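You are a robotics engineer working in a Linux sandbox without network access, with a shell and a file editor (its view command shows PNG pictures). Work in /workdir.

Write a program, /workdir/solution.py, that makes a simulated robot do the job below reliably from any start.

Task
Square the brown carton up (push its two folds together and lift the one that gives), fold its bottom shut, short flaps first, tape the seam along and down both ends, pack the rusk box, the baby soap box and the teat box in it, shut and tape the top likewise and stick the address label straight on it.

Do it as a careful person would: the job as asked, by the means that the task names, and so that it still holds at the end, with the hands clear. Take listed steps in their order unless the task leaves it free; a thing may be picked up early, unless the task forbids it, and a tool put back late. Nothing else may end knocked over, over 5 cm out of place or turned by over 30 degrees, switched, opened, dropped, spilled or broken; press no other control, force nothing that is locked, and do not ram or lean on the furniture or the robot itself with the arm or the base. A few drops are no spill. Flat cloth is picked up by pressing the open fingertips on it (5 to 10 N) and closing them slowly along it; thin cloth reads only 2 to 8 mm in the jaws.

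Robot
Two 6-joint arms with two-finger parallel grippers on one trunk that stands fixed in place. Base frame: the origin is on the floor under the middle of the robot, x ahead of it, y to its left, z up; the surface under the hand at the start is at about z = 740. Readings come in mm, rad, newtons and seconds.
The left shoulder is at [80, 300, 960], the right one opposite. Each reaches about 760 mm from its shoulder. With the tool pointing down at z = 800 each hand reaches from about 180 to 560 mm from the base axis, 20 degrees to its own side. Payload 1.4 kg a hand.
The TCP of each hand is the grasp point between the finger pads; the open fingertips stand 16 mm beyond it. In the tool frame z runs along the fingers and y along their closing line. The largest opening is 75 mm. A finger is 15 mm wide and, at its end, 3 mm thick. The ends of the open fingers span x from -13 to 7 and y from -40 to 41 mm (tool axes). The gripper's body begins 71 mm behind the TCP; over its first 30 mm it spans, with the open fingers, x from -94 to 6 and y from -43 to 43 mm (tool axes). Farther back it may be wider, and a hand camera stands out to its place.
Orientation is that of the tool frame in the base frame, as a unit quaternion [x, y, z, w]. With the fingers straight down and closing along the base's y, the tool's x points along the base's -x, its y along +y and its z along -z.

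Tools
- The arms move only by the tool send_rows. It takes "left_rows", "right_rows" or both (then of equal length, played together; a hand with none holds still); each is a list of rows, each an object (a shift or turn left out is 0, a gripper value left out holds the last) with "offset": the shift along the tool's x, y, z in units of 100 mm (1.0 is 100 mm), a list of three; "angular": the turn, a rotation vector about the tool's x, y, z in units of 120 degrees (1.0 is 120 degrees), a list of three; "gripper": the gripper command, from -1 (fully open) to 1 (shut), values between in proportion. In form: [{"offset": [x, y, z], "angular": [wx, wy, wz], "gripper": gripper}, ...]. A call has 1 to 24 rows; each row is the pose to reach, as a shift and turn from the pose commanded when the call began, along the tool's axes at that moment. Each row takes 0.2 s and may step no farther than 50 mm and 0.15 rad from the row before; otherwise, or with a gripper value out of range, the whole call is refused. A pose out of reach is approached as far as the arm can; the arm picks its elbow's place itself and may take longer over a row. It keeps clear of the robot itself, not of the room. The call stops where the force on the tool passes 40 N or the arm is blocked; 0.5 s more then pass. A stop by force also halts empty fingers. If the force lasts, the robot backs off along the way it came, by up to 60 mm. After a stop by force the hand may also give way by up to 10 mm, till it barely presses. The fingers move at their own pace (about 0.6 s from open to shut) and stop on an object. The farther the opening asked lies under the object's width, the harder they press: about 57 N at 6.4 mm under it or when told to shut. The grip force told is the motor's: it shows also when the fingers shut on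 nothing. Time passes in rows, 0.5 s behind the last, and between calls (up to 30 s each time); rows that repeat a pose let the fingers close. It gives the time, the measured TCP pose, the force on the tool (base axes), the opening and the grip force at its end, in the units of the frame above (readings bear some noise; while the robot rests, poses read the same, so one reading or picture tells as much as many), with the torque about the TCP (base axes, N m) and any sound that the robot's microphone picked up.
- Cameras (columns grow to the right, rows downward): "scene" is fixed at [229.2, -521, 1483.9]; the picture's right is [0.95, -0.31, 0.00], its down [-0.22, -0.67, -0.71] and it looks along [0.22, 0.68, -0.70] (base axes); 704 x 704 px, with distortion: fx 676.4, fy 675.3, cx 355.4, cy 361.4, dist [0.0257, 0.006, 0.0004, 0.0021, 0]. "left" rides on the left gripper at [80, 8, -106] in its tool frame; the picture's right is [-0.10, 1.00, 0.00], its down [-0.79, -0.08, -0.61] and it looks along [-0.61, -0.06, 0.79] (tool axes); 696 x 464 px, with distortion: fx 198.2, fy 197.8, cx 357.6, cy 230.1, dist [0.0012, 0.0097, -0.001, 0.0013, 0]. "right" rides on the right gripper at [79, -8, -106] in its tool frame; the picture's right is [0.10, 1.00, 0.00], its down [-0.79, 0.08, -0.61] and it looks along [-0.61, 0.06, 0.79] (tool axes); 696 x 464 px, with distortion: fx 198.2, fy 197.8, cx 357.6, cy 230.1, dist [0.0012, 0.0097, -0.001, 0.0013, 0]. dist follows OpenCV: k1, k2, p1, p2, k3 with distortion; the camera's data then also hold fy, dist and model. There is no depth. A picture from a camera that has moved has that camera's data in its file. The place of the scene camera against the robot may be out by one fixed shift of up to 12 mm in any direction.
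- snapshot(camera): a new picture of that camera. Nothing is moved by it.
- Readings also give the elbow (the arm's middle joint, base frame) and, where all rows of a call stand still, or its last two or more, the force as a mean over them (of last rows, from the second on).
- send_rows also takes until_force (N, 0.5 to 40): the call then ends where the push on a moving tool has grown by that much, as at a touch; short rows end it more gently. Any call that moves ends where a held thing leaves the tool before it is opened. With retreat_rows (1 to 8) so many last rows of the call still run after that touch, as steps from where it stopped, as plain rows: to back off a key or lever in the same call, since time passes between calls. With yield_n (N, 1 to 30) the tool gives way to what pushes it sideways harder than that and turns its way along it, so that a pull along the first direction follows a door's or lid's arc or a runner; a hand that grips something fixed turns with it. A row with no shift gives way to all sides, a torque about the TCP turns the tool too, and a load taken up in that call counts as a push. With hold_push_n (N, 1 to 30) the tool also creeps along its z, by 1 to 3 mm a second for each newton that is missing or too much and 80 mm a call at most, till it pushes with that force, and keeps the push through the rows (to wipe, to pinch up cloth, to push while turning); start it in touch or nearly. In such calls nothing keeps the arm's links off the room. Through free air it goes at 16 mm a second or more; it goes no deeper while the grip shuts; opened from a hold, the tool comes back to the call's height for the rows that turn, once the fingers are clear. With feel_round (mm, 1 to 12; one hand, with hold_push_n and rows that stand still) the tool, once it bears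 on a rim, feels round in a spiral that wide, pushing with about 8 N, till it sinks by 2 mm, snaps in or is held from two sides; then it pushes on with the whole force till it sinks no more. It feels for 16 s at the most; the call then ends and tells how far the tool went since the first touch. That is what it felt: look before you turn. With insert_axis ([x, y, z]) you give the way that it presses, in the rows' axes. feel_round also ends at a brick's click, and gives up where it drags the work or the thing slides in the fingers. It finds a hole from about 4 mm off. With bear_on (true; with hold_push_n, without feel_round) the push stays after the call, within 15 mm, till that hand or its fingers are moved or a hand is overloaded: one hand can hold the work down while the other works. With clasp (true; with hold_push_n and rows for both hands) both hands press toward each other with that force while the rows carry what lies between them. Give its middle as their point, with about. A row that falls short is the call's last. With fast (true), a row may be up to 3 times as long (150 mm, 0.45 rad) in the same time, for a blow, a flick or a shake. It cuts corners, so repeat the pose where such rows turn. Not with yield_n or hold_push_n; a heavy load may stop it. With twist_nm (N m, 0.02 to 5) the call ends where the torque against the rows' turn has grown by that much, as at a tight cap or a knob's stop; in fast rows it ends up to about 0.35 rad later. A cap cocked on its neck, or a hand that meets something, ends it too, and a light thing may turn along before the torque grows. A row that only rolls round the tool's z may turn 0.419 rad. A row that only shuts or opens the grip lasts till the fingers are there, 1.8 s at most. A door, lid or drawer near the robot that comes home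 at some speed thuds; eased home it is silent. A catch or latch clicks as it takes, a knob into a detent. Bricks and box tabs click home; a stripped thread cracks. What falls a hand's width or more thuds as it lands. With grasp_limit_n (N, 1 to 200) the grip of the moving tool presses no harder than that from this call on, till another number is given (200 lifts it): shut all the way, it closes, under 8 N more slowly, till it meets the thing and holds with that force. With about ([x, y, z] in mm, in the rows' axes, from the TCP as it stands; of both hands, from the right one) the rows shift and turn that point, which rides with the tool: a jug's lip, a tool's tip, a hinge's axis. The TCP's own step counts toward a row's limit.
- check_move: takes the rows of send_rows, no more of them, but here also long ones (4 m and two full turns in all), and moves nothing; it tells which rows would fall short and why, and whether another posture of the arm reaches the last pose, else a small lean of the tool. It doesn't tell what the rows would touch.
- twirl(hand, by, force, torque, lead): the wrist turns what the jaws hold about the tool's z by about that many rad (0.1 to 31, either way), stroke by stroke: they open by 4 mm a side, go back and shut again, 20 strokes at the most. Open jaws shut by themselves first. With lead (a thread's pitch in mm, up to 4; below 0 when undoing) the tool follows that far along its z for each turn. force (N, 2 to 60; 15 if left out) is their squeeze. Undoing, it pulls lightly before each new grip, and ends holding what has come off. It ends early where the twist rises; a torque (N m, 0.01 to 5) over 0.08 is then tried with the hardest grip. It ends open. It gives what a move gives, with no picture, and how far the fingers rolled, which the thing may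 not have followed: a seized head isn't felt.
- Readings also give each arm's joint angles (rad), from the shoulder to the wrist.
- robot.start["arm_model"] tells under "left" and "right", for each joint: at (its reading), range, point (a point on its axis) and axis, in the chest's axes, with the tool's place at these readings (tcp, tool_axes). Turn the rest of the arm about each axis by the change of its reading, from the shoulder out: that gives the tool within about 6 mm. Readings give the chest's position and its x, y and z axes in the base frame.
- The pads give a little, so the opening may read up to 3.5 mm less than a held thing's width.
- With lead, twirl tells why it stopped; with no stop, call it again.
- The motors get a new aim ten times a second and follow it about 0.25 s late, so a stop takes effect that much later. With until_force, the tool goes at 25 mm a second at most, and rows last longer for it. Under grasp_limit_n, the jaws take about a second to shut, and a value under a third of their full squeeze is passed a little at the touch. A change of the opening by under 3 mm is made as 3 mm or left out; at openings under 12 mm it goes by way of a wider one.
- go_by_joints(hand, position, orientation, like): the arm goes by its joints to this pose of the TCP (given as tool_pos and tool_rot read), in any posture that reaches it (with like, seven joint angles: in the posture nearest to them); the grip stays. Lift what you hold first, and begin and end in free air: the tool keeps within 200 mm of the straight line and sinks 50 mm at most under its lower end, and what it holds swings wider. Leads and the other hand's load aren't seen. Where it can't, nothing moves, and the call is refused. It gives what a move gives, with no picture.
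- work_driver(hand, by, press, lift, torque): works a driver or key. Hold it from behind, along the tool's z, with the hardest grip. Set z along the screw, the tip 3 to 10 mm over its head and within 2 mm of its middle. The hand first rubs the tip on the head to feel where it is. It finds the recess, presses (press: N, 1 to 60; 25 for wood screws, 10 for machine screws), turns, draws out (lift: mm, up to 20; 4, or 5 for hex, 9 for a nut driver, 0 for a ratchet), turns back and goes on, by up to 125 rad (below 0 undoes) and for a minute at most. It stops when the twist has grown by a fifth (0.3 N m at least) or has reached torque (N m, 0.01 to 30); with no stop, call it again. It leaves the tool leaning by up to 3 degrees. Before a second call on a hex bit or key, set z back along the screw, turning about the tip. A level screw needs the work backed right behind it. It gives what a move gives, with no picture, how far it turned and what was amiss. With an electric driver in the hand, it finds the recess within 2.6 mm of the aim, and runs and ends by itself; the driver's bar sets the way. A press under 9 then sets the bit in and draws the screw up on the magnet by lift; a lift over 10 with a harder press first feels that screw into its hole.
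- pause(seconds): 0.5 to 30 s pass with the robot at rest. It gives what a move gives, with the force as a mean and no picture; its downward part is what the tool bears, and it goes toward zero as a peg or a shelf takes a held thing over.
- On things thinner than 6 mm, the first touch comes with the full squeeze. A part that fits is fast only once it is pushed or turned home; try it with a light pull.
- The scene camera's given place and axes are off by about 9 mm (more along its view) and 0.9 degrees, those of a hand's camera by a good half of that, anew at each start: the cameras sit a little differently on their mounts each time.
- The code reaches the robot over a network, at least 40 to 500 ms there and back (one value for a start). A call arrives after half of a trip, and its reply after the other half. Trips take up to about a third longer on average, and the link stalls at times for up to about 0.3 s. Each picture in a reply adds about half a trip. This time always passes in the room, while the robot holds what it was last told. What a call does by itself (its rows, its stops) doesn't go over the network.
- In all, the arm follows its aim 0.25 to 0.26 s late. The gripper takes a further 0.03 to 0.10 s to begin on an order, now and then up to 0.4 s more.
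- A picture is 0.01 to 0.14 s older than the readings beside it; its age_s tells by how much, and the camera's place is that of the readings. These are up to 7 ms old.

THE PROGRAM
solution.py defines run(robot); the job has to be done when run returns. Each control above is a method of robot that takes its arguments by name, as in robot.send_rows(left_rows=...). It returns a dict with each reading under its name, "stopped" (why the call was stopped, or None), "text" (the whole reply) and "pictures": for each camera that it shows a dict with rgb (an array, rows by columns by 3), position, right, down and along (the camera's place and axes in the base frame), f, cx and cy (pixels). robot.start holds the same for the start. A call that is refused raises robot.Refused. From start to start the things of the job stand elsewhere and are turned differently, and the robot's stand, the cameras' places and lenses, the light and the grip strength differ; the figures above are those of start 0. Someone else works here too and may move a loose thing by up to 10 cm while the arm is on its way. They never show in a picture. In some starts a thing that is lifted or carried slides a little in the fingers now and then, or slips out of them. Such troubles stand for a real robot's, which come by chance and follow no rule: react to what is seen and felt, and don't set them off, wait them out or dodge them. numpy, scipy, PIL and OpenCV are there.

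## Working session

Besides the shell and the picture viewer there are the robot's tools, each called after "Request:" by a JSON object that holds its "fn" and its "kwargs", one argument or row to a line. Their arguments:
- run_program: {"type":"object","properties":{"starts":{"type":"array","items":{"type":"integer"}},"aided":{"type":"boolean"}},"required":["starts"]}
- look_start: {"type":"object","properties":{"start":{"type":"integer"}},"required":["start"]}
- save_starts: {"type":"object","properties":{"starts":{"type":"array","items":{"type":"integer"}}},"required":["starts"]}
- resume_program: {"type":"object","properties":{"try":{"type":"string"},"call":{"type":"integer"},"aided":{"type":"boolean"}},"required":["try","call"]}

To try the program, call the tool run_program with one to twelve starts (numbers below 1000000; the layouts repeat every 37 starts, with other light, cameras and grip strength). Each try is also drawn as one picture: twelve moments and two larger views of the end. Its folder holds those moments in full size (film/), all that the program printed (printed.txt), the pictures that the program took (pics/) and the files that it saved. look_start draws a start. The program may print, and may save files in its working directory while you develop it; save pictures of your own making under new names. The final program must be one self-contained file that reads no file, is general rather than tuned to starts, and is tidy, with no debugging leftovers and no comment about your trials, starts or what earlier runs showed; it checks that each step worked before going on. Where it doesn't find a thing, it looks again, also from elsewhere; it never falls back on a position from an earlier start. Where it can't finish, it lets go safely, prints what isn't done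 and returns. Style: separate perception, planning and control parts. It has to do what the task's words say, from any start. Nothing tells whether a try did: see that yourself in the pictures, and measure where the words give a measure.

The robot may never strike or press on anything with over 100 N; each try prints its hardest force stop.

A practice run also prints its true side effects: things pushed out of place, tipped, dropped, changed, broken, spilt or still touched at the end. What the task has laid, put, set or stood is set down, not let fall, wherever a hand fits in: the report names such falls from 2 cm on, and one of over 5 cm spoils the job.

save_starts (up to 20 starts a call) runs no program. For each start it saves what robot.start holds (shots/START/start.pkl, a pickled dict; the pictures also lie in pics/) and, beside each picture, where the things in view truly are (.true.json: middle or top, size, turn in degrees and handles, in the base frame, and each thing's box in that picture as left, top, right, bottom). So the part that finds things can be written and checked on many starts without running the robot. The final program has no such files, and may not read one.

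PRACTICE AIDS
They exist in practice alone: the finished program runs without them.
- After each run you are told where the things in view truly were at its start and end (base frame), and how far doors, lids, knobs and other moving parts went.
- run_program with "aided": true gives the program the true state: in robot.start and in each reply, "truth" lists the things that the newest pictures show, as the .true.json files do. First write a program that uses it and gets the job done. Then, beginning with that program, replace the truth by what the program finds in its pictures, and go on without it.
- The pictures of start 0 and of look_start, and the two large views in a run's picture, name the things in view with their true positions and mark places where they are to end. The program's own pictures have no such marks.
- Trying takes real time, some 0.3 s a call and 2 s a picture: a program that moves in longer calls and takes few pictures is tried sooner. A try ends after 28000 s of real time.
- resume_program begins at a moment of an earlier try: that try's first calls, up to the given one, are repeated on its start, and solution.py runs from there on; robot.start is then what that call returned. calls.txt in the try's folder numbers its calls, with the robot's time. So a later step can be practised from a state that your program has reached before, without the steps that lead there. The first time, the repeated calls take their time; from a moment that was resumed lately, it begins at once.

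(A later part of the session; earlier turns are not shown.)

Request:
{"fn": "run_program", "kwargs": {
  "starts": [7817,11555,15295,19035,22774,26512,30250,33989,37727,41466]
}}

```text
start 7817: the program ran to its end; ended at 892 s after 498 calls; force stops 0; side effects: none; picture: runs/112_start7817/film.png
truly, at the start (base frame, mm): rusk box middle [391.0, 176.0, 760.0], turned -92.0 degrees; brown carton inside top [437.0, -78.0, 818.0], turned -88.0 degrees; baby soap box middle [491.0, 170.0, 756.0], turned -90.0 degrees; teat box middle [443.0, 322.0, 760.0], turned 154.0 degrees; address label middle [620.0, 190.0, 815.0], turned -90.0 degrees; brown carton left bottom flap middle [395.0, -45.0, 748.0], turned to 0.0 degrees (shut 90.0, open 0.0); brown carton front bottom flap middle [392.0, -80.0, 742.0], turned to 0.0 degrees (shut 90.0, open 0.0); brown carton back bottom flap middle [398.0, -230.0, 751.0], turned to 0.0 degrees (shut 90.0, open 0.0); brown carton left wall middle [480.0, -42.0, 748.0], turned to 2.0 degrees (shut 90.0, open 0.0); brown carton right bottom flap middle [403.0, -265.0, 744.0], turned to -0.0 degrees (shut 90.0, open 0.0); brown carton back wall middle [486.0, -227.0, 751.0], turned to 178.0 degrees (shut 90.0, open 0.0); brown carton right wall middle [488.0, -262.0, 744.0], turned to 2.0 degrees (shut 90.0, open 0.0); brown carton left top flap middle [565.0, -39.0, 748.0], turned to 0.0 degrees (shut 90.0, open 0.0); brown carton front top flap middle [570.0, -74.0, 742.0], turned to 0.0 degrees (shut 90.0, open 0.0); brown carton back top flap middle [575.0, -223.0, 751.0], turned to 0.0 degrees (shut 90.0, open 0.0); brown carton right top flap middle [572.0, -259.0, 744.0], turned to -0.0 degrees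 (shut 90.0, open 0.0)
truly, at the end (base frame, mm): brown carton middle [417.0, -129.0, 792.0], turned 133.0 degrees; address label middle [451.0, -93.0, 845.0], turned -136.0 degrees; blue tape gun middle [536.0, -483.0, 769.0], turned 14.0 degrees; brown carton front top flap middle [445.0, -103.0, 843.0], turned to 90.3 degrees (shut 90.0, open 0.0); brown carton left top flap middle [523.0, -130.0, 839.0], turned to 89.9 degrees (shut 90.0, open 0.0); brown carton left wall middle [550.0, -157.0, 792.0], turned to 89.6 degrees (shut 90.0, open 0.0); brown carton front bottom flap middle [445.0, -103.0, 742.0], turned to 90.0 degrees (shut 90.0, open 0.0); brown carton back top flap middle [501.0, -49.0, 843.0], turned to 90.2 degrees (shut 90.0, open 0.0); brown carton right top flap middle [423.0, -22.0, 839.0], turned to 90.0 degrees (shut 90.0, open 0.0); brown carton right wall middle [396.0, 6.0, 792.0], turned to 89.6 degrees (shut 90.0, open 0.0); label feeder middle [646.0, 190.0, 777.0], turned -90.0 degrees; brown carton back wall middle [529.0, -23.0, 792.0], turned to 90.4 degrees (shut 90.0, open 0.0)
truly, parts that move: brown carton left bottom flap turns from 90 (shut) to 0 (open) degrees: 0 at the start, -9.2 to 159 on the way, 89.7 at the end; brown carton front bottom flap turns from 90 (shut) to 0 (open) degrees: 0 at the start, -1.1 to 90.3 on the way, 90 at the end; brown carton back bottom flap turns from 90 (shut) to 0 (open) degrees: 0 at the start, -1.4 to 90.3 on the way, 90 at the end; brown carton left wall turns from 90 (shut) to 0 (open) degrees: 2 at the start, 2 to 135 on the way, 89.6 at the end; brown carton right bottom flap turns from 90 (shut) to 0 (open) degrees: -0 at the start, -0.6 to 91.5 on the way, 89.7 at the end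; brown carton back wall turns from 90 (shut) to 0 (open) degrees: 178 at the start, 45 to 178 on the way, 90.4 at the end; brown carton right wall turns from 90 (shut) to 0 (open) degrees: 2 at the start, 2 to 135 on the way, 89.6 at the end; brown carton left top flap turns from 90 (shut) to 0 (open) degrees: 0 at the start, -2.4 to 93.9 on the way, 89.9 at the end
The carton is packed, taped and labelled.

start 11555: the program ran to its end; ended at 912 s after 511 calls; force stops 0; side effects: none; picture: runs/112_start11555/film.png
truly, at the start (base frame, mm): brown carton middle [486.0, -45.0, 742.0], turned -90.0 degrees; rusk box middle [396.0, 170.0, 760.0], turned -90.0 degrees; brown carton inside top [441.0, -45.0, 818.0], turned -90.0 degrees; baby soap box middle [491.0, 170.0, 756.0], turned -90.0 degrees; teat box middle [442.0, 297.0, 760.0], turned -95.0 degrees; address label middle [620.0, 190.0, 815.0], turned -90.0 degrees; brown carton front bottom flap middle [397.0, -45.0, 742.0], turned to 0.0 degrees (shut 90.0, open 0.0); brown carton left bottom flap middle [401.0, -10.0, 748.0], turned to 0.0 degrees (shut 90.0, open 0.0); brown carton back bottom flap middle [397.0, -195.0, 751.0], turned to 0.0 degrees (shut 90.0, open 0.0); brown carton left wall middle [486.0, -10.0, 748.0], turned to 2.0 degrees (shut 90.0, open 0.0); brown carton right bottom flap middle [401.0, -230.0, 744.0], turned to -0.0 degrees (shut 90.0, open 0.0); brown carton back wall middle [486.0, -195.0, 751.0], turned to 178.0 degrees (shut 90.0, open 0.0); brown carton right wall middle [486.0, -230.0, 744.0], turned to 2.0 degrees (shut 90.0, open 0.0); brown carton left top flap middle [571.0, -10.0, 748.0], turned to 0.0 degrees (shut 90.0, open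 0.0); brown carton front top flap middle [575.0, -45.0, 742.0], turned to 0.0 degrees (shut 90.0, open 0.0); label feeder middle [646.0, 190.0, 777.0], turned -90.0 degrees
truly, at the end (base frame, mm): brown carton middle [414.0, -131.0, 792.0], turned 133.0 degrees; address label middle [449.0, -93.0, 845.0], turned -136.0 degrees; blue tape gun middle [532.0, -477.0, 769.0], turned -1.0 degrees; brown carton front top flap middle [442.0, -105.0, 843.0], turned to 90.3 degrees (shut 90.0, open 0.0); brown carton left top flap middle [519.0, -131.0, 839.0], turned to 89.9 degrees (shut 90.0, open 0.0); brown carton left wall middle [546.0, -159.0, 792.0], turned to 89.0 degrees (shut 90.0, open 0.0); brown carton front bottom flap middle [442.0, -105.0, 742.0], turned to 90.0 degrees (shut 90.0, open 0.0); brown carton back top flap middle [496.0, -50.0, 843.0], turned to 90.2 degrees (shut 90.0, open 0.0); brown carton right top flap middle [419.0, -23.0, 839.0], turned to 90.0 degrees (shut 90.0, open 0.0); brown carton right wall middle [392.0, 4.0, 792.0], turned to 89.0 degrees (shut 90.0, open 0.0); label feeder middle [646.0, 190.0, 777.0], turned -90.0 degrees; brown carton back wall middle [524.0, -24.0, 792.0], turned to 91.0 degrees (shut 90.0, open 0.0)
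truly, parts that move: brown carton front bottom flap turns from 90 (shut) to 0 (open) degrees: 0 at the start, -2 to 90.3 on the way, 90 at the end; brown carton left bottom flap turns from 90 (shut) to 0 (open) degrees: 0 at the start, -8.5 to 159.9 on the way, 89.7 at the end; brown carton back bottom flap turns from 90 (shut) to 0 (open) degrees: 0 at the start, -1.8 to 90.3 on the way, 90 at the end; brown carton left wall turns from 90 (shut) to 0 (open) degrees: 2 at the start, 2 to 135 on the way, 89 at the end; brown carton right bottom flap turns from 90 (shut) to 0 (open) degrees: -0 at the start, -0.2 to 93.8 on the way, 89.7 at the end; brown carton back wall turns from 90 (shut) to 0 (open) degrees: 178 at the start, 45 to 178 on the way, 91 at the end; brown carton right wall turns from 90 (shut) to 0 (open) degrees: 2 at the start, 2 to 135 on the way, 89 at the end; brown carton left top flap turns from 90 (shut) to 0 (open) degrees: 0 at the start, -1 to 91.2 on the way, 89.9 at the end
Trying to pack the rusk box: stopped in row 6 (left hand): the held thing left the tool; the commanded pose is now the measured one
The carton is packed, taped and labelled.

start 15295: the program ran to its end; ended at 898 s after 499 calls; force stops 0; side effects: none; picture: runs/112_start15295/film.png
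truly, at the start (base frame, mm): brown carton middle [386.0, -45.0, 742.0], turned -90.0 degrees; rusk box middle [296.0, 170.0, 760.0], turned -90.0 degrees; brown carton inside top [341.0, -45.0, 818.0], turned -90.0 degrees; baby soap box middle [391.0, 170.0, 756.0], turned -90.0 degrees; teat box middle [365.0, 344.0, 760.0], turned -52.0 degrees; address label middle [520.0, 190.0, 815.0], turned -90.0 degrees; brown carton front bottom flap middle [297.0, -45.0, 742.0], turned to 0.0 degrees (shut 90.0, open 0.0); brown carton left bottom flap middle [301.0, -10.0, 748.0], turned to 0.0 degrees (shut 90.0, open 0.0); brown carton left wall middle [386.0, -10.0, 748.0], turned to 2.0 degrees (shut 90.0, open 0.0); brown carton back bottom flap middle [297.0, -195.0, 751.0], turned to 0.0 degrees (shut 90.0, open 0.0); brown carton back wall middle [386.0, -195.0, 751.0], turned to 178.0 degrees (shut 90.0, open 0.0); brown carton right bottom flap middle [301.0, -230.0, 744.0], turned to -0.0 degrees (shut 90.0, open 0.0); brown carton right wall middle [386.0, -230.0, 744.0], turned to 2.0 degrees (shut 90.0, open 0.0); brown carton front top flap middle [475.0, -45.0, 742.0], turned to 0.0 degrees (shut 90.0, open 0.0); brown carton left top flap middle [471.0, -10.0, 748.0], turned to 0.0 degrees (shut 90.0, open 0.0); brown carton back top flap middle [475.0, -195.0, 751.0], turned to 0.0 degrees (shut 90.0, open 0.0)
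truly, at the end (base frame, mm): brown carton middle [410.0, -124.0, 792.0], turned 132.0 degrees; address label middle [446.0, -93.0, 845.0], turned -139.0 degrees; blue tape gun middle [430.0, -487.0, 769.0], turned 3.0 degrees; brown carton left top flap middle [516.0, -128.0, 839.0], turned to 90.0 degrees (shut 90.0, open 0.0); brown carton front top flap middle [438.0, -98.0, 843.0], turned to 90.3 degrees (shut 90.0, open 0.0); brown carton left wall middle [542.0, -156.0, 792.0], turned to 90.0 degrees (shut 90.0, open 0.0); label feeder middle [546.0, 190.0, 777.0], turned -90.0 degrees; brown carton front bottom flap middle [438.0, -98.0, 742.0], turned to 90.0 degrees (shut 90.0, open 0.0); brown carton back top flap middle [496.0, -47.0, 843.0], turned to 90.3 degrees (shut 90.0, open 0.0); brown carton right wall middle [393.0, 11.0, 792.0], turned to 90.0 degrees (shut 90.0, open 0.0); brown carton back wall middle [525.0, -22.0, 792.0], turned to 90.0 degrees (shut 90.0, open 0.0); carton leaflet middle [740.0, -163.0, 873.0], turned -90.0 degrees
truly, parts that move: brown carton front bottom flap turns from 90 (shut) to 0 (open) degrees: 0 at the start, -1.6 to 90.3 on the way, 90 at the end; brown carton left bottom flap turns from 90 (shut) to 0 (open) degrees: 0 at the start, -8.8 to 159.7 on the way, 89.7 at the end; brown carton left wall turns from 90 (shut) to 0 (open) degrees: 2 at the start, 2 to 135 on the way, 90 at the end; brown carton back bottom flap turns from 90 (shut) to 0 (open) degrees: 0 at the start, -1.4 to 90.3 on the way, 90 at the end; brown carton back wall turns from 90 (shut) to 0 (open) degrees: 178 at the start, 45 to 178 on the way, 90 at the end; brown carton right bottom flap turns from 90 (shut) to 0 (open) degrees: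 -0 at the start, -0.2 to 91.8 on the way, 89.7 at the end; brown carton right wall turns from 90 (shut) to 0 (open) degrees: 2 at the start, 2 to 135 on the way, 90 at the end; brown carton front top flap turns from 90 (shut) to 0 (open) degrees: 0 at the start, -3.4 to 90.3 on the way, 90.3 at the end
The carton is packed, taped and labelled.

start 19035: the program ran to its end; ended at 1037 s after 494 calls; force stops 0; side effects: none; picture: runs/112_start19035/film.png
truly, at the start (base frame, mm): brown carton middle [434.0, -53.0, 742.0], turned -90.0 degrees; rusk box middle [329.0, 179.0, 760.0], turned -83.0 degrees; brown carton inside top [390.0, -53.0, 818.0], turned -90.0 degrees; baby soap box middle [441.0, 170.0, 756.0], turned -90.0 degrees; teat box middle [441.0, 357.0, 760.0], turned -100.0 degrees; address label middle [570.0, 190.0, 815.0], turned -90.0 degrees; brown carton left bottom flap middle [349.0, -18.0, 748.0], turned to 0.0 degrees (shut 90.0, open 0.0); brown carton front bottom flap middle [345.0, -53.0, 742.0], turned to 0.0 degrees (shut 90.0, open 0.0); brown carton back bottom flap middle [345.0, -203.0, 751.0], turned to 0.0 degrees (shut 90.0, open 0.0); brown carton left wall middle [434.0, -18.0, 748.0], turned to 2.0 degrees (shut 90.0, open 0.0); brown carton right bottom flap middle [348.0, -238.0, 744.0], turned to -0.0 degrees (shut 90.0, open 0.0); brown carton back wall middle [433.0, -203.0, 751.0], turned to 178.0 degrees (shut 90.0, open 0.0); label feeder middle [596.0, 190.0, 777.0], turned -90.0 degrees; brown carton right wall middle [433.0, -238.0, 744.0], turned to 2.0 degrees (shut 90.0, open 0.0); brown carton left top flap middle [519.0, -18.0, 748.0], turned to 0.0 degrees (shut 90.0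, open 0.0); brown carton front top flap middle [523.0, -53.0, 742.0], turned to 0.0 degrees (shut 90.0, open 0.0)
truly, at the end (base frame, mm): brown carton middle [419.0, -130.0, 792.0], turned 132.0 degrees; address label middle [456.0, -101.0, 845.0], turned -139.0 degrees; blue tape gun middle [472.0, -465.0, 769.0], turned 6.0 degrees; brown carton front top flap middle [448.0, -104.0, 843.0], turned to 90.3 degrees (shut 90.0, open 0.0); brown carton left top flap middle [524.0, -132.0, 839.0], turned to 90.0 degrees (shut 90.0, open 0.0); brown carton left wall middle [551.0, -160.0, 792.0], turned to 88.8 degrees (shut 90.0, open 0.0); brown carton front bottom flap middle [448.0, -104.0, 742.0], turned to 90.0 degrees (shut 90.0, open 0.0); label feeder middle [596.0, 190.0, 777.0], turned -90.0 degrees; brown carton back top flap middle [503.0, -50.0, 843.0], turned to 90.2 degrees (shut 90.0, open 0.0); brown carton right top flap middle [426.0, -22.0, 839.0], turned to 90.0 degrees (shut 90.0, open 0.0); brown carton right wall middle [400.0, 6.0, 792.0], turned to 88.8 degrees (shut 90.0, open 0.0); brown carton back wall middle [531.0, -24.0, 792.0], turned to 91.2 degrees (shut 90.0, open 0.0)
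truly, parts that move: brown carton left bottom flap turns from 90 (shut) to 0 (open) degrees: 0 at the start, -9.2 to 159.7 on the way, 89.7 at the end; brown carton front bottom flap turns from 90 (shut) to 0 (open) degrees: 0 at the start, -0.7 to 90.3 on the way, 90 at the end; brown carton back bottom flap turns from 90 (shut) to 0 (open) degrees: 0 at the start, -1.4 to 90.3 on the way, 90 at the end; brown carton left wall turns from 90 (shut) to 0 (open) degrees: 2 at the start, 2 to 135 on the way, 88.8 at the end; brown carton right bottom flap turns from 90 (shut) to 0 (open) degrees: -0 at the start, -0.2 to 90 on the way, 89.7 at the end; brown carton back wall turns from 90 (shut) to 0 (open) degrees: 178 at the start, 45 to 178 on the way, 91.2 at the end; brown carton right wall turns from 90 (shut) to 0 (open) degrees: 2 at the start, 2 to 135 on the way, 88.8 at the end; brown carton left top flap turns from 90 (shut) to 0 (open) degrees: 0 at the start, -1.2 to 91.1 on the way, 90 at the end
The carton is packed, taped and labelled.

start 22774: the program ran to its end; ended at 1091 s after 531 calls; force stops 0; side effects: none; picture: runs/112_start22774/film.png
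truly, at the start (base frame, mm): brown carton middle [478.0, -12.0, 742.0], turned -89.0 degrees; rusk box middle [396.0, 220.0, 760.0], turned -90.0 degrees; brown carton inside top [433.0, -12.0, 818.0], turned -89.0 degrees; baby soap box middle [491.0, 220.0, 756.0], turned -90.0 degrees; teat box middle [463.0, 378.0, 760.0], turned -105.0 degrees; address label middle [620.0, 240.0, 815.0], turned -90.0 degrees; brown carton front bottom flap middle [389.0, -13.0, 742.0], turned to 0.0 degrees (shut 90.0, open 0.0); brown carton left bottom flap middle [393.0, 23.0, 748.0], turned to 0.0 degrees (shut 90.0, open 0.0); brown carton back bottom flap middle [391.0, -163.0, 751.0], turned to 0.0 degrees (shut 90.0, open 0.0); brown carton right bottom flap middle [395.0, -198.0, 744.0], turned to -0.0 degrees (shut 90.0, open 0.0); brown carton left wall middle [478.0, 23.0, 748.0], turned to 2.0 degrees (shut 90.0, open 0.0); brown carton back wall middle [480.0, -162.0, 751.0], turned to 178.0 degrees (shut 90.0, open 0.0); brown carton right wall middle [480.0, -197.0, 744.0], turned to 2.0 degrees (shut 90.0, open 0.0); label feeder middle [646.0, 240.0, 777.0], turned -90.0 degrees; brown carton left top flap middle [563.0, 24.0, 748.0], turned to 0.0 degrees (shut 90.0, open 0.0); brown carton front top flap middle [567.0, -11.0, 742.0], turned to 0.0 degrees (shut 90.0, open 0.0)
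truly, at the end (base frame, mm): brown carton middle [415.0, -126.0, 792.0], turned 132.0 degrees; address label middle [449.0, -94.0, 845.0], turned -137.0 degrees; blue tape gun middle [546.0, -412.0, 769.0], turned -1.0 degrees; brown carton front top flap middle [443.0, -100.0, 843.0], turned to 90.2 degrees (shut 90.0, open 0.0); brown carton left top flap middle [520.0, -128.0, 839.0], turned to 89.9 degrees (shut 90.0, open 0.0); brown carton left wall middle [546.0, -156.0, 792.0], turned to 89.1 degrees (shut 90.0, open 0.0); brown carton front bottom flap middle [443.0, -100.0, 742.0], turned to 90.0 degrees (shut 90.0, open 0.0); brown carton back top flap middle [498.0, -47.0, 843.0], turned to 90.2 degrees (shut 90.0, open 0.0); brown carton right wall middle [395.0, 9.0, 792.0], turned to 89.1 degrees (shut 90.0, open 0.0); brown carton right top flap middle [421.0, -19.0, 839.0], turned to 89.9 degrees (shut 90.0, open 0.0); label feeder middle [646.0, 240.0, 777.0], turned -90.0 degrees; brown carton back wall middle [527.0, -21.0, 792.0], turned to 90.9 degrees (shut 90.0, open 0.0)
truly, parts that move: brown carton front bottom flap turns from 90 (shut) to 0 (open) degrees: 0 at the start, -1.9 to 90.3 on the way, 90 at the end; brown carton left bottom flap turns from 90 (shut) to 0 (open) degrees: 0 at the start, -9.5 to 159.3 on the way, 89.7 at the end; brown carton back bottom flap turns from 90 (shut) to 0 (open) degrees: 0 at the start, -1.4 to 90.3 on the way, 90 at the end; brown carton right bottom flap turns from 90 (shut) to 0 (open) degrees: -0 at the start, -0 to 90 on the way, 89.7 at the end; brown carton left wall turns from 90 (shut) to 0 (open) degrees: 2 at the start, 2 to 135 on the way, 89.1 at the end; brown carton back wall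 turns from 90 (shut) to 0 (open) degrees: 178 at the start, 45 to 178 on the way, 90.9 at the end; brown carton right wall turns from 90 (shut) to 0 (open) degrees: 2 at the start, 2 to 135 on the way, 89.1 at the end; brown carton left top flap turns from 90 (shut) to 0 (open) degrees: 0 at the start, -0.3 to 91.8 on the way, 89.9 at the end
Trying to tape the top: stopped in row 6 (right hand): the held thing left the tool; the commanded pose is now the measured one
Trying to put the tape gun back: stopped in row 4 (right hand): the held thing left the tool; the commanded pose is now the measured one
The carton is packed, taped and labelled.

start 26512: the program ran to its end; ended at 918 s after 507 calls; force stops 0; side effects: none; picture: runs/112_start26512/film.png
truly, at the start (base frame, mm): brown carton middle [486.0, -45.0, 742.0], turned -90.0 degrees; rusk box middle [396.0, 170.0, 760.0], turned -90.0 degrees; brown carton inside top [441.0, -45.0, 818.0], turned -90.0 degrees; baby soap box middle [491.0, 170.0, 756.0], turned -90.0 degrees; teat box middle [499.0, 350.0, 760.0], turned 35.0 degrees; address label middle [620.0, 190.0, 815.0], turned -90.0 degrees; brown carton front bottom flap middle [397.0, -45.0, 742.0], turned to 0.0 degrees (shut 90.0, open 0.0); brown carton left bottom flap middle [401.0, -10.0, 748.0], turned to 0.0 degrees (shut 90.0, open 0.0); brown carton back bottom flap middle [397.0, -195.0, 751.0], turned to 0.0 degrees (shut 90.0, open 0.0); brown carton right bottom flap middle [401.0, -230.0, 744.0], turned to -0.0 degrees (shut 90.0, open 0.0); brown carton left wall middle [486.0, -10.0, 748.0], turned to 2.0 degrees (shut 90.0, open 0.0); brown carton back wall middle [486.0, -195.0, 751.0],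 turned to 178.0 degrees (shut 90.0, open 0.0); brown carton right wall middle [486.0, -230.0, 744.0], turned to 2.0 degrees (shut 90.0, open 0.0); brown carton left top flap middle [571.0, -10.0, 748.0], turned to 0.0 degrees (shut 90.0, open 0.0); brown carton front top flap middle [575.0, -45.0, 742.0], turned to 0.0 degrees (shut 90.0, open 0.0); brown carton back top flap middle [575.0, -195.0, 751.0], turned to 0.0 degrees (shut 90.0, open 0.0)
truly, at the end (base frame, mm): brown carton middle [413.0, -128.0, 792.0], turned 132.0 degrees; address label middle [447.0, -90.0, 845.0], turned -138.0 degrees; blue tape gun middle [503.0, -489.0, 769.0], turned 17.0 degrees; brown carton front top flap middle [442.0, -103.0, 843.0], turned to 90.3 degrees (shut 90.0, open 0.0); brown carton left top flap middle [519.0, -131.0, 839.0], turned to 90.0 degrees (shut 90.0, open 0.0); brown carton left wall middle [545.0, -159.0, 792.0], turned to 89.2 degrees (shut 90.0, open 0.0); brown carton front bottom flap middle [442.0, -103.0, 742.0], turned to 90.0 degrees (shut 90.0, open 0.0); brown carton back top flap middle [498.0, -50.0, 843.0], turned to 90.3 degrees (shut 90.0, open 0.0); brown carton right top flap middle [421.0, -21.0, 839.0], turned to 90.0 degrees (shut 90.0, open 0.0); brown carton right wall middle [395.0, 7.0, 792.0], turned to 89.2 degrees (shut 90.0, open 0.0); label feeder middle [646.0, 190.0, 777.0], turned -90.0 degrees; brown carton back wall middle [526.0, -24.0, 792.0], turned to 90.8 degrees (shut 90.0, open 0.0)
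truly, parts that move: brown carton front bottom flap turns from 90 (shut) to 0 (open) degrees: 0 at the start, -2.3 to 90.3 on the way, 90 at the end; brown carton left bottom flap turns from 90 (shut) to 0 (open) degrees: 0 at the start, -9 to 160.3 on the way, 89.7 at the end; brown carton back bottom flap turns from 90 (shut) to 0 (open) degrees: 0 at the start, -1.3 to 90.3 on the way, 90 at the end; brown carton right bottom flap turns from 90 (shut) to 0 (open) degrees: -0 at the start, -2 to 93.7 on the way, 89.7 at the end; brown carton left wall turns from 90 (shut) to 0 (open) degrees: 2 at the start, 2 to 135 on the way, 89.2 at the end; brown carton back wall turns from 90 (shut) to 0 (open) degrees: 178 at the start, 45 to 178 on the way, 90.8 at the end; brown carton right wall turns from 90 (shut) to 0 (open) degrees: 2 at the start, 2 to 135 on the way, 89.2 at the end; brown carton left top flap turns from 90 (shut) to 0 (open) degrees: 0 at the start, -0.8 to 92.6 on the way, 90 at the end
The carton is packed, taped and labelled.

start 30250: the program ran to its end; ended at 1018 s after 499 calls; force stops 0; side effects: none; picture: runs/112_start30250/film.png
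truly, at the start (base frame, mm): brown carton middle [486.0, -45.0, 742.0], turned -90.0 degrees; rusk box middle [374.0, 173.0, 760.0], turned -95.0 degrees; brown carton inside top [441.0, -45.0, 818.0], turned -90.0 degrees; baby soap box middle [491.0, 170.0, 756.0], turned -90.0 degrees; teat box middle [464.0, 338.0, 760.0], turned -71.0 degrees; address label middle [620.0, 190.0, 815.0], turned -90.0 degrees; brown carton front bottom flap middle [397.0, -45.0, 742.0], turned to 0.0 degrees (shut 90.0, open 0.0); brown carton left bottom flap middle [401.0, -10.0, 748.0], turned to 0.0 degrees (shut 90.0, open 0.0); brown carton back bottom flap middle [397.0, -195.0, 751.0], turned to 0.0 degrees (shut 90.0, open 0.0); brown carton right bottom flap middle [401.0, -230.0, 744.0], turned to -0.0 degrees (shut 90.0, open 0.0); brown carton left wall middle [486.0, -10.0, 748.0], turned to 2.0 degrees (shut 90.0, open 0.0); brown carton back wall middle [486.0, -195.0, 751.0], turned to 178.0 degrees (shut 90.0, open 0.0); brown carton right wall middle [486.0, -230.0, 744.0], turned to 2.0 degrees (shut 90.0, open 0.0); label feeder middle [646.0, 190.0, 777.0], turned -90.0 degrees; brown carton left top flap middle [571.0, -10.0, 748.0], turned to 0.0 degrees (shut 90.0, open 0.0); brown carton front top flap middle [575.0, -45.0, 742.0], turned to 0.0 degrees (shut 90.0, open 0.0)
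truly, at the end (base frame, mm): brown carton middle [414.0, -128.0, 792.0], turned 131.0 degrees; address label middle [447.0, -94.0, 845.0], turned -138.0 degrees; blue tape gun middle [517.0, -482.0, 769.0], turned 13.0 degrees; brown carton front top flap middle [443.0, -103.0, 843.0], turned to 90.3 degrees (shut 90.0, open 0.0); brown carton left top flap middle [519.0, -132.0, 839.0], turned to 89.9 degrees (shut 90.0, open 0.0); brown carton left wall middle [545.0, -160.0, 792.0], turned to 88.8 degrees (shut 90.0, open 0.0); brown carton front bottom flap middle [443.0, -103.0, 742.0], turned to 90.0 degrees (shut 90.0, open 0.0); brown carton back top flap middle [499.0, -50.0, 843.0], turned to 90.2 degrees (shut 90.0, open 0.0); brown carton right wall middle [397.0, 8.0, 792.0], turned to 88.8 degrees (shut 90.0, open 0.0); brown carton right top flap middle [423.0, -20.0, 839.0], turned to 90.0 degrees (shut 90.0, open 0.0); cooktop dial middle [70.0, 609.0, 887.0], turned to 210.0 degrees (shut 210.0, open 0.0); label feeder middle [646.0, 190.0, 777.0], turned -90.0 degrees; brown carton back wall middle [528.0, -24.0, 792.0], turned to 91.2 degrees (shut 90.0, open 0.0)
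truly, parts that move: brown carton front bottom flap turns from 90 (shut) to 0 (open) degrees: 0 at the start, -1.9 to 90.3 on the way, 90 at the end; brown carton left bottom flap turns from 90 (shut) to 0 (open) degrees: 0 at the start, -9.1 to 160.1 on the way, 89.7 at the end; brown carton back bottom flap turns from 90 (shut) to 0 (open) degrees: 0 at the start, -1.6 to 90.3 on the way, 90 at the end; brown carton right bottom flap turns from 90 (shut) to 0 (open) degrees: -0 at the start, -0 to 90.8 on the way, 89.7 at the end; brown carton left wall turns from 90 (shut) to 0 (open) degrees: 2 at the start, 2 to 135 on the way, 88.8 at the end; brown carton back wall turns from 90 (shut) to 0 (open) degrees: 178 at the start, 45 to 178 on the way, 91.2 at the end; brown carton right wall turns from 90 (shut) to 0 (open) degrees: 2 at the start, 2 to 135 on the way, 88.8 at the end; brown carton left top flap turns from 90 (shut) to 0 (open) degrees: 0 at the start, -0.6 to 92.9 on the way, 89.9 at the end
The carton is packed, taped and labelled.

start 33989: the program ran to its end; ended at 882 s after 497 calls; force stops 0; side effects: none; picture: runs/112_start33989/film.png
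truly, at the start (base frame, mm): brown carton middle [486.0, -45.0, 742.0], turned -90.0 degrees; rusk box middle [382.0, 170.0, 760.0], turned -89.0 degrees; brown carton inside top [441.0, -45.0, 818.0], turned -90.0 degrees; baby soap box middle [492.0, 173.0, 756.0], turned -91.0 degrees; teat box middle [471.0, 360.0, 760.0], turned -108.0 degrees; address label middle [620.0, 190.0, 815.0], turned -90.0 degrees; brown carton front bottom flap middle [397.0, -45.0, 742.0], turned to 0.0 degrees (shut 90.0, open 0.0); brown carton left bottom flap middle [401.0, -10.0, 748.0], turned to 0.0 degrees (shut 90.0, open 0.0); brown carton back bottom flap middle [397.0, -195.0, 751.0], turned to 0.0 degrees (shut 90.0, open 0.0); brown carton right bottom flap middle [401.0, -230.0, 744.0], turned to -0.0 degrees (shut 90.0, open 0.0); brown carton left wall middle [486.0, -10.0, 748.0], turned to 2.0 degrees (shut 90.0, open 0.0); brown carton back wall middle [486.0, -195.0, 751.0], turned to 178.0 degrees (shut 90.0, open 0.0); brown carton right wall middle [486.0, -230.0, 744.0], turned to 2.0 degrees (shut 90.0, open 0.0); brown carton front top flap middle [575.0, -45.0, 742.0], turned to 0.0 degrees (shut 90.0, open 0.0); brown carton left top flap middle [571.0, -10.0, 748.0], turned to 0.0 degrees (shut 90.0, open 0.0); brown carton back top flap middle [575.0, -195.0, 751.0], turned to 0.0 degrees (shut 90.0, open 0.0)
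truly, at the end (base frame, mm): brown carton middle [412.0, -128.0, 792.0], turned 132.0 degrees; address label middle [447.0, -101.0, 845.0], turned -139.0 degrees; blue tape gun middle [501.0, -461.0, 769.0], turned 10.0 degrees; brown carton front top flap middle [440.0, -103.0, 843.0], turned to 90.3 degrees (shut 90.0, open 0.0); brown carton left top flap middle [518.0, -132.0, 839.0], turned to 89.9 degrees (shut 90.0, open 0.0); brown carton left wall middle [543.0, -160.0, 792.0], turned to 89.7 degrees (shut 90.0, open 0.0); brown carton front bottom flap middle [440.0, -103.0, 742.0], turned to 90.0 degrees (shut 90.0, open 0.0); brown carton back top flap middle [498.0, -51.0, 843.0], turned to 90.2 degrees (shut 90.0, open 0.0); brown carton right top flap middle [420.0, -22.0, 839.0], turned to 90.0 degrees (shut 90.0, open 0.0); brown carton right wall middle [395.0, 7.0, 792.0], turned to 89.7 degrees (shut 90.0, open 0.0); label feeder middle [646.0, 190.0, 777.0], turned -90.0 degrees; brown carton back wall middle [526.0, -25.0, 792.0], turned to 90.4 degrees (shut 90.0, open 0.0)
truly, parts that move: brown carton front bottom flap turns from 90 (shut) to 0 (open) degrees: 0 at the start, -1.3 to 90.3 on the way, 90 at the end; brown carton left bottom flap turns from 90 (shut) to 0 (open) degrees: 0 at the start, -9.9 to 160.3 on the way, 89.7 at the end; brown carton back bottom flap turns from 90 (shut) to 0 (open) degrees: 0 at the start, -1.4 to 90.3 on the way, 90 at the end; brown carton right bottom flap turns from 90 (shut) to 0 (open) degrees: -0 at the start, -0.3 to 90.5 on the way, 89.7 at the end; brown carton left wall turns from 90 (shut) to 0 (open) degrees: 2 at the start, 2 to 135 on the way, 89.7 at the end; brown carton back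 wall turns from 90 (shut) to 0 (open) degrees: 178 at the start, 45 to 178 on the way, 90.4 at the end; brown carton right wall turns from 90 (shut) to 0 (open) degrees: 2 at the start, 2 to 135 on the way, 89.7 at the end; brown carton front top flap turns from 90 (shut) to 0 (open) degrees: 0 at the start, -2 to 90.3 on the way, 90.3 at the end
The carton is packed, taped and labelled.

start 37727: the program ran to its end; ended at 1130 s after 494 calls; force stops 0; side effects: none; picture: runs/112_start37727/film.png
truly, at the start (base frame, mm): brown carton middle [436.0, -45.0, 742.0], turned -90.0 degrees; rusk box middle [346.0, 174.0, 760.0], turned -87.0 degrees; brown carton inside top [391.0, -45.0, 818.0], turned -90.0 degrees; baby soap box middle [441.0, 170.0, 756.0], turned -90.0 degrees; teat box middle [403.0, 348.0, 760.0], turned -85.0 degrees; address label middle [570.0, 190.0, 815.0], turned -90.0 degrees; brown carton left bottom flap middle [351.0, -10.0, 748.0], turned to 0.0 degrees (shut 90.0, open 0.0); brown carton front bottom flap middle [347.0, -45.0, 742.0], turned to 0.0 degrees (shut 90.0, open 0.0); brown carton left wall middle [436.0, -10.0, 748.0], turned to 2.0 degrees (shut 90.0, open 0.0); brown carton back bottom flap middle [347.0, -195.0, 751.0], turned to 0.0 degrees (shut 90.0, open 0.0); brown carton right bottom flap middle [351.0, -230.0, 744.0], turned to -0.0 degrees (shut 90.0, open 0.0); brown carton back wall middle [436.0, -195.0, 751.0], turned to 178.0 degrees (shut 90.0, open 0.0); brown carton left top flap middle [521.0, -10.0, 748.0], turned to 0.0 degrees (shut 90.0, open 0.0); brown carton front top flap middle [525.0, -45.0, 742.0], turned to 0.0 degrees (shut 90.0, open 0.0); brown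 carton right wall middle [436.0, -230.0, 744.0], turned to 2.0 degrees (shut 90.0, open 0.0); label feeder middle [596.0, 190.0, 777.0], turned -90.0 degrees
truly, at the end (base frame, mm): brown carton middle [416.0, -131.0, 792.0], turned 130.0 degrees; address label middle [448.0, -97.0, 845.0], turned -139.0 degrees; blue tape gun middle [492.0, -442.0, 769.0], turned 2.0 degrees; brown carton front top flap middle [445.0, -106.0, 843.0], turned to 90.3 degrees (shut 90.0, open 0.0); brown carton left top flap middle [520.0, -136.0, 839.0], turned to 89.9 degrees (shut 90.0, open 0.0); brown carton left wall middle [545.0, -164.0, 792.0], turned to 88.3 degrees (shut 90.0, open 0.0); brown carton front bottom flap middle [445.0, -106.0, 742.0], turned to 90.0 degrees (shut 90.0, open 0.0); label feeder middle [596.0, 190.0, 777.0], turned -90.0 degrees; brown carton back top flap middle [501.0, -53.0, 843.0], turned to 90.2 degrees (shut 90.0, open 0.0); brown carton right top flap middle [426.0, -22.0, 839.0], turned to 90.0 degrees (shut 90.0, open 0.0); brown carton right wall middle [400.0, 6.0, 792.0], turned to 88.3 degrees (shut 90.0, open 0.0); brown carton back wall middle [530.0, -28.0, 792.0], turned to 91.7 degrees (shut 90.0, open 0.0)
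truly, parts that move: brown carton left bottom flap turns from 90 (shut) to 0 (open) degrees: 0 at the start, -9.2 to 159.5 on the way, 89.7 at the end; brown carton front bottom flap turns from 90 (shut) to 0 (open) degrees: 0 at the start, -2.1 to 90.3 on the way, 90 at the end; brown carton left wall turns from 90 (shut) to 0 (open) degrees: 2 at the start, 2 to 135 on the way, 88.3 at the end; brown carton back bottom flap turns from 90 (shut) to 0 (open) degrees: 0 at the start, -1.4 to 90.3 on the way, 90 at the end; brown carton right bottom flap turns from 90 (shut) to 0 (open) degrees: -0 at the start, -0.7 to 91.6 on the way, 89.7 at the end; brown carton back wall turns from 90 (shut) to 0 (open) degrees: 178 at the start, 45 to 178 on the way, 91.7 at the end; brown carton left top flap turns from 90 (shut) to 0 (open) degrees: 0 at the start, -1.3 to 92.4 on the way, 89.9 at the end; brown carton front top flap turns from 90 (shut) to 0 (open) degrees: 0 at the start, -3.5 to 90.3 on the way, 90.3 at the end
The carton is packed, taped and labelled.

start 41466: the program ran to its end; ended at 1040 s after 522 calls; force stops 0; side effects: none; picture: runs/112_start41466/film.png
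truly, at the start (base frame, mm): brown carton middle [486.0, -45.0, 742.0], turned -90.0 degrees; rusk box middle [391.0, 170.0, 760.0], turned -90.0 degrees; brown carton inside top [441.0, -45.0, 818.0], turned -90.0 degrees; baby soap box middle [491.0, 170.0, 756.0], turned -90.0 degrees; teat box middle [449.0, 298.0, 760.0], turned -108.0 degrees; address label middle [620.0, 190.0, 815.0], turned -90.0 degrees; brown carton front bottom flap middle [397.0, -45.0, 742.0], turned to 0.0 degrees (shut 90.0, open 0.0); brown carton left bottom flap middle [401.0, -10.0, 748.0], turned to 0.0 degrees (shut 90.0, open 0.0); brown carton back bottom flap middle [397.0, -195.0, 751.0], turned to 0.0 degrees (shut 90.0, open 0.0); brown carton right bottom flap middle [401.0, -230.0, 744.0], turned to -0.0 degrees (shut 90.0, open 0.0); brown carton left wall middle [486.0, -10.0, 748.0], turned to 2.0 degrees (shut 90.0, open 0.0); brown carton back wall middle [486.0, -195.0, 751.0], turned to 178.0 degrees (shut 90.0, open 0.0); label feeder middle [646.0, 190.0, 777.0], turned -90.0 degrees; brown carton right wall middle [486.0, -230.0, 744.0], turned to 2.0 degrees (shut 90.0, open 0.0); brown carton left top flap middle [571.0, -10.0, 748.0], turned to 0.0 degrees (shut 90.0, open 0.0); brown carton front top flap middle [575.0, -45.0, 742.0], turned to 0.0 degrees (shut 90.0, open 0.0)
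truly, at the end (base frame, mm): brown carton middle [421.0, -131.0, 792.0], turned 134.0 degrees; address label middle [454.0, -94.0, 845.0], turned -135.0 degrees; blue tape gun middle [524.0, -501.0, 769.0], turned 4.0 degrees; brown carton front top flap middle [449.0, -104.0, 843.0], turned to 90.3 degrees (shut 90.0, open 0.0); brown carton left top flap middle [526.0, -130.0, 839.0], turned to 89.9 degrees (shut 90.0, open 0.0); brown carton left wall middle [553.0, -157.0, 792.0], turned to 89.0 degrees (shut 90.0, open 0.0); brown carton front bottom flap middle [449.0, -104.0, 742.0], turned to 90.0 degrees (shut 90.0, open 0.0); brown carton back top flap middle [503.0, -49.0, 843.0], turned to 90.2 degrees (shut 90.0, open 0.0); brown carton right top flap middle [425.0, -23.0, 839.0], turned to 90.0 degrees (shut 90.0, open 0.0); brown carton right wall middle [398.0, 4.0, 792.0], turned to 89.0 degrees (shut 90.0, open 0.0); label feeder middle [646.0, 190.0, 777.0], turned -90.0 degrees; brown carton back wall middle [530.0, -23.0, 792.0], turned to 91.0 degrees (shut 90.0, open 0.0)
truly, parts that move: brown carton front bottom flap turns from 90 (shut) to 0 (open) degrees: 0 at the start, -1.8 to 90.3 on the way, 90 at the end; brown carton left bottom flap turns from 90 (shut) to 0 (open) degrees: 0 at the start, -9.7 to 160.8 on the way, 89.7 at the end; brown carton back bottom flap turns from 90 (shut) to 0 (open) degrees: 0 at the start, -1.5 to 90.3 on the way, 90 at the end; brown carton right bottom flap turns from 90 (shut) to 0 (open) degrees: -0 at the start, -1.3 to 93.4 on the way, 89.7 at the end; brown carton left wall turns from 90 (shut) to 0 (open) degrees: 2 at the start, 2 to 135 on the way, 89 at the end; brown carton back wall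 turns from 90 (shut) to 0 (open) degrees: 178 at the start, 45 to 178 on the way, 91 at the end; brown carton right wall turns from 90 (shut) to 0 (open) degrees: 2 at the start, 2 to 135 on the way, 89 at the end; brown carton left top flap turns from 90 (shut) to 0 (open) degrees: 0 at the start, -1.2 to 93 on the way, 89.9 at the end
Trying to pack the baby soap box: there is no room for the fingers round the baby soap box
The carton is packed, taped and labelled.
```

```bash
cd /workdir; cat dev/keyviews.py; python3 dev/keyviews.py $(ls runs | grep ^112_ | head -5); cp m.png m1.png; python3 dev/keyviews.py $(ls runs | grep ^112_ | tail -5); ls runs | grep ^112_
```

```text
import sys,glob,re,json,cv2,numpy as np
rows=[]
for run in sys.argv[1:]:
    P=sorted(glob.glob(f'runs/{run}/pics/*.png'))[3:]
    s=''.join(p.split('_')[-1][0] for p in P); n=[int(p.split('/')[-1][:3]) for p in P]
    pos=[np.array(json.load(open(p[:-3]+'json'))['position']) for p in P]
    # after the long run of calls that tapes: one right view (gun put down), left views, one right view
    ends=[i+m.end()-1 for i in range(20,len(s)) if n[i]-n[i-1]>22 and s[i-1]=='r' and (m:=re.match('r+l{3,}r',s[i:]))]
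    lab=[i for i in range(ends[-1],len(s)) if s[i]=='r' and n[i]-n[i-1]>14]
    pk=[i for i in range(ends[0],ends[-1]) if s[i:i+2]=='lr' and s[i-6:i]=='l'*6]
    sel=[ends[0]-2,ends[0]-1,ends[0],pk[-1] if pk else 0,ends[-1]-2,ends[-1]-1,ends[-1],lab[0] if lab else 0]
    if len(ends)!=2: print(run,'seam checks',len(ends))
    row=[]
    for i in sel:
        im=cv2.imread(P[i])[0:270,200:520]; im=(255*(im/255.)**0.7).astype(np.uint8)
        row.append(cv2.resize(im,None,fx=.58,fy=.58,interpolation=cv2.INTER_AREA))
    row=np.hstack(row); cv2.putText(row,run.split('start')[1],(3,16),0,.6,(0,255,255),2); rows.append(row)
cv2.imwrite('m.png',np.vstack(rows))
112_start11555
112_start15295
112_start19035
112_start22774
112_start26512
112_start30250
112_start33989
112_start37727
112_start41466
112_start7817
```

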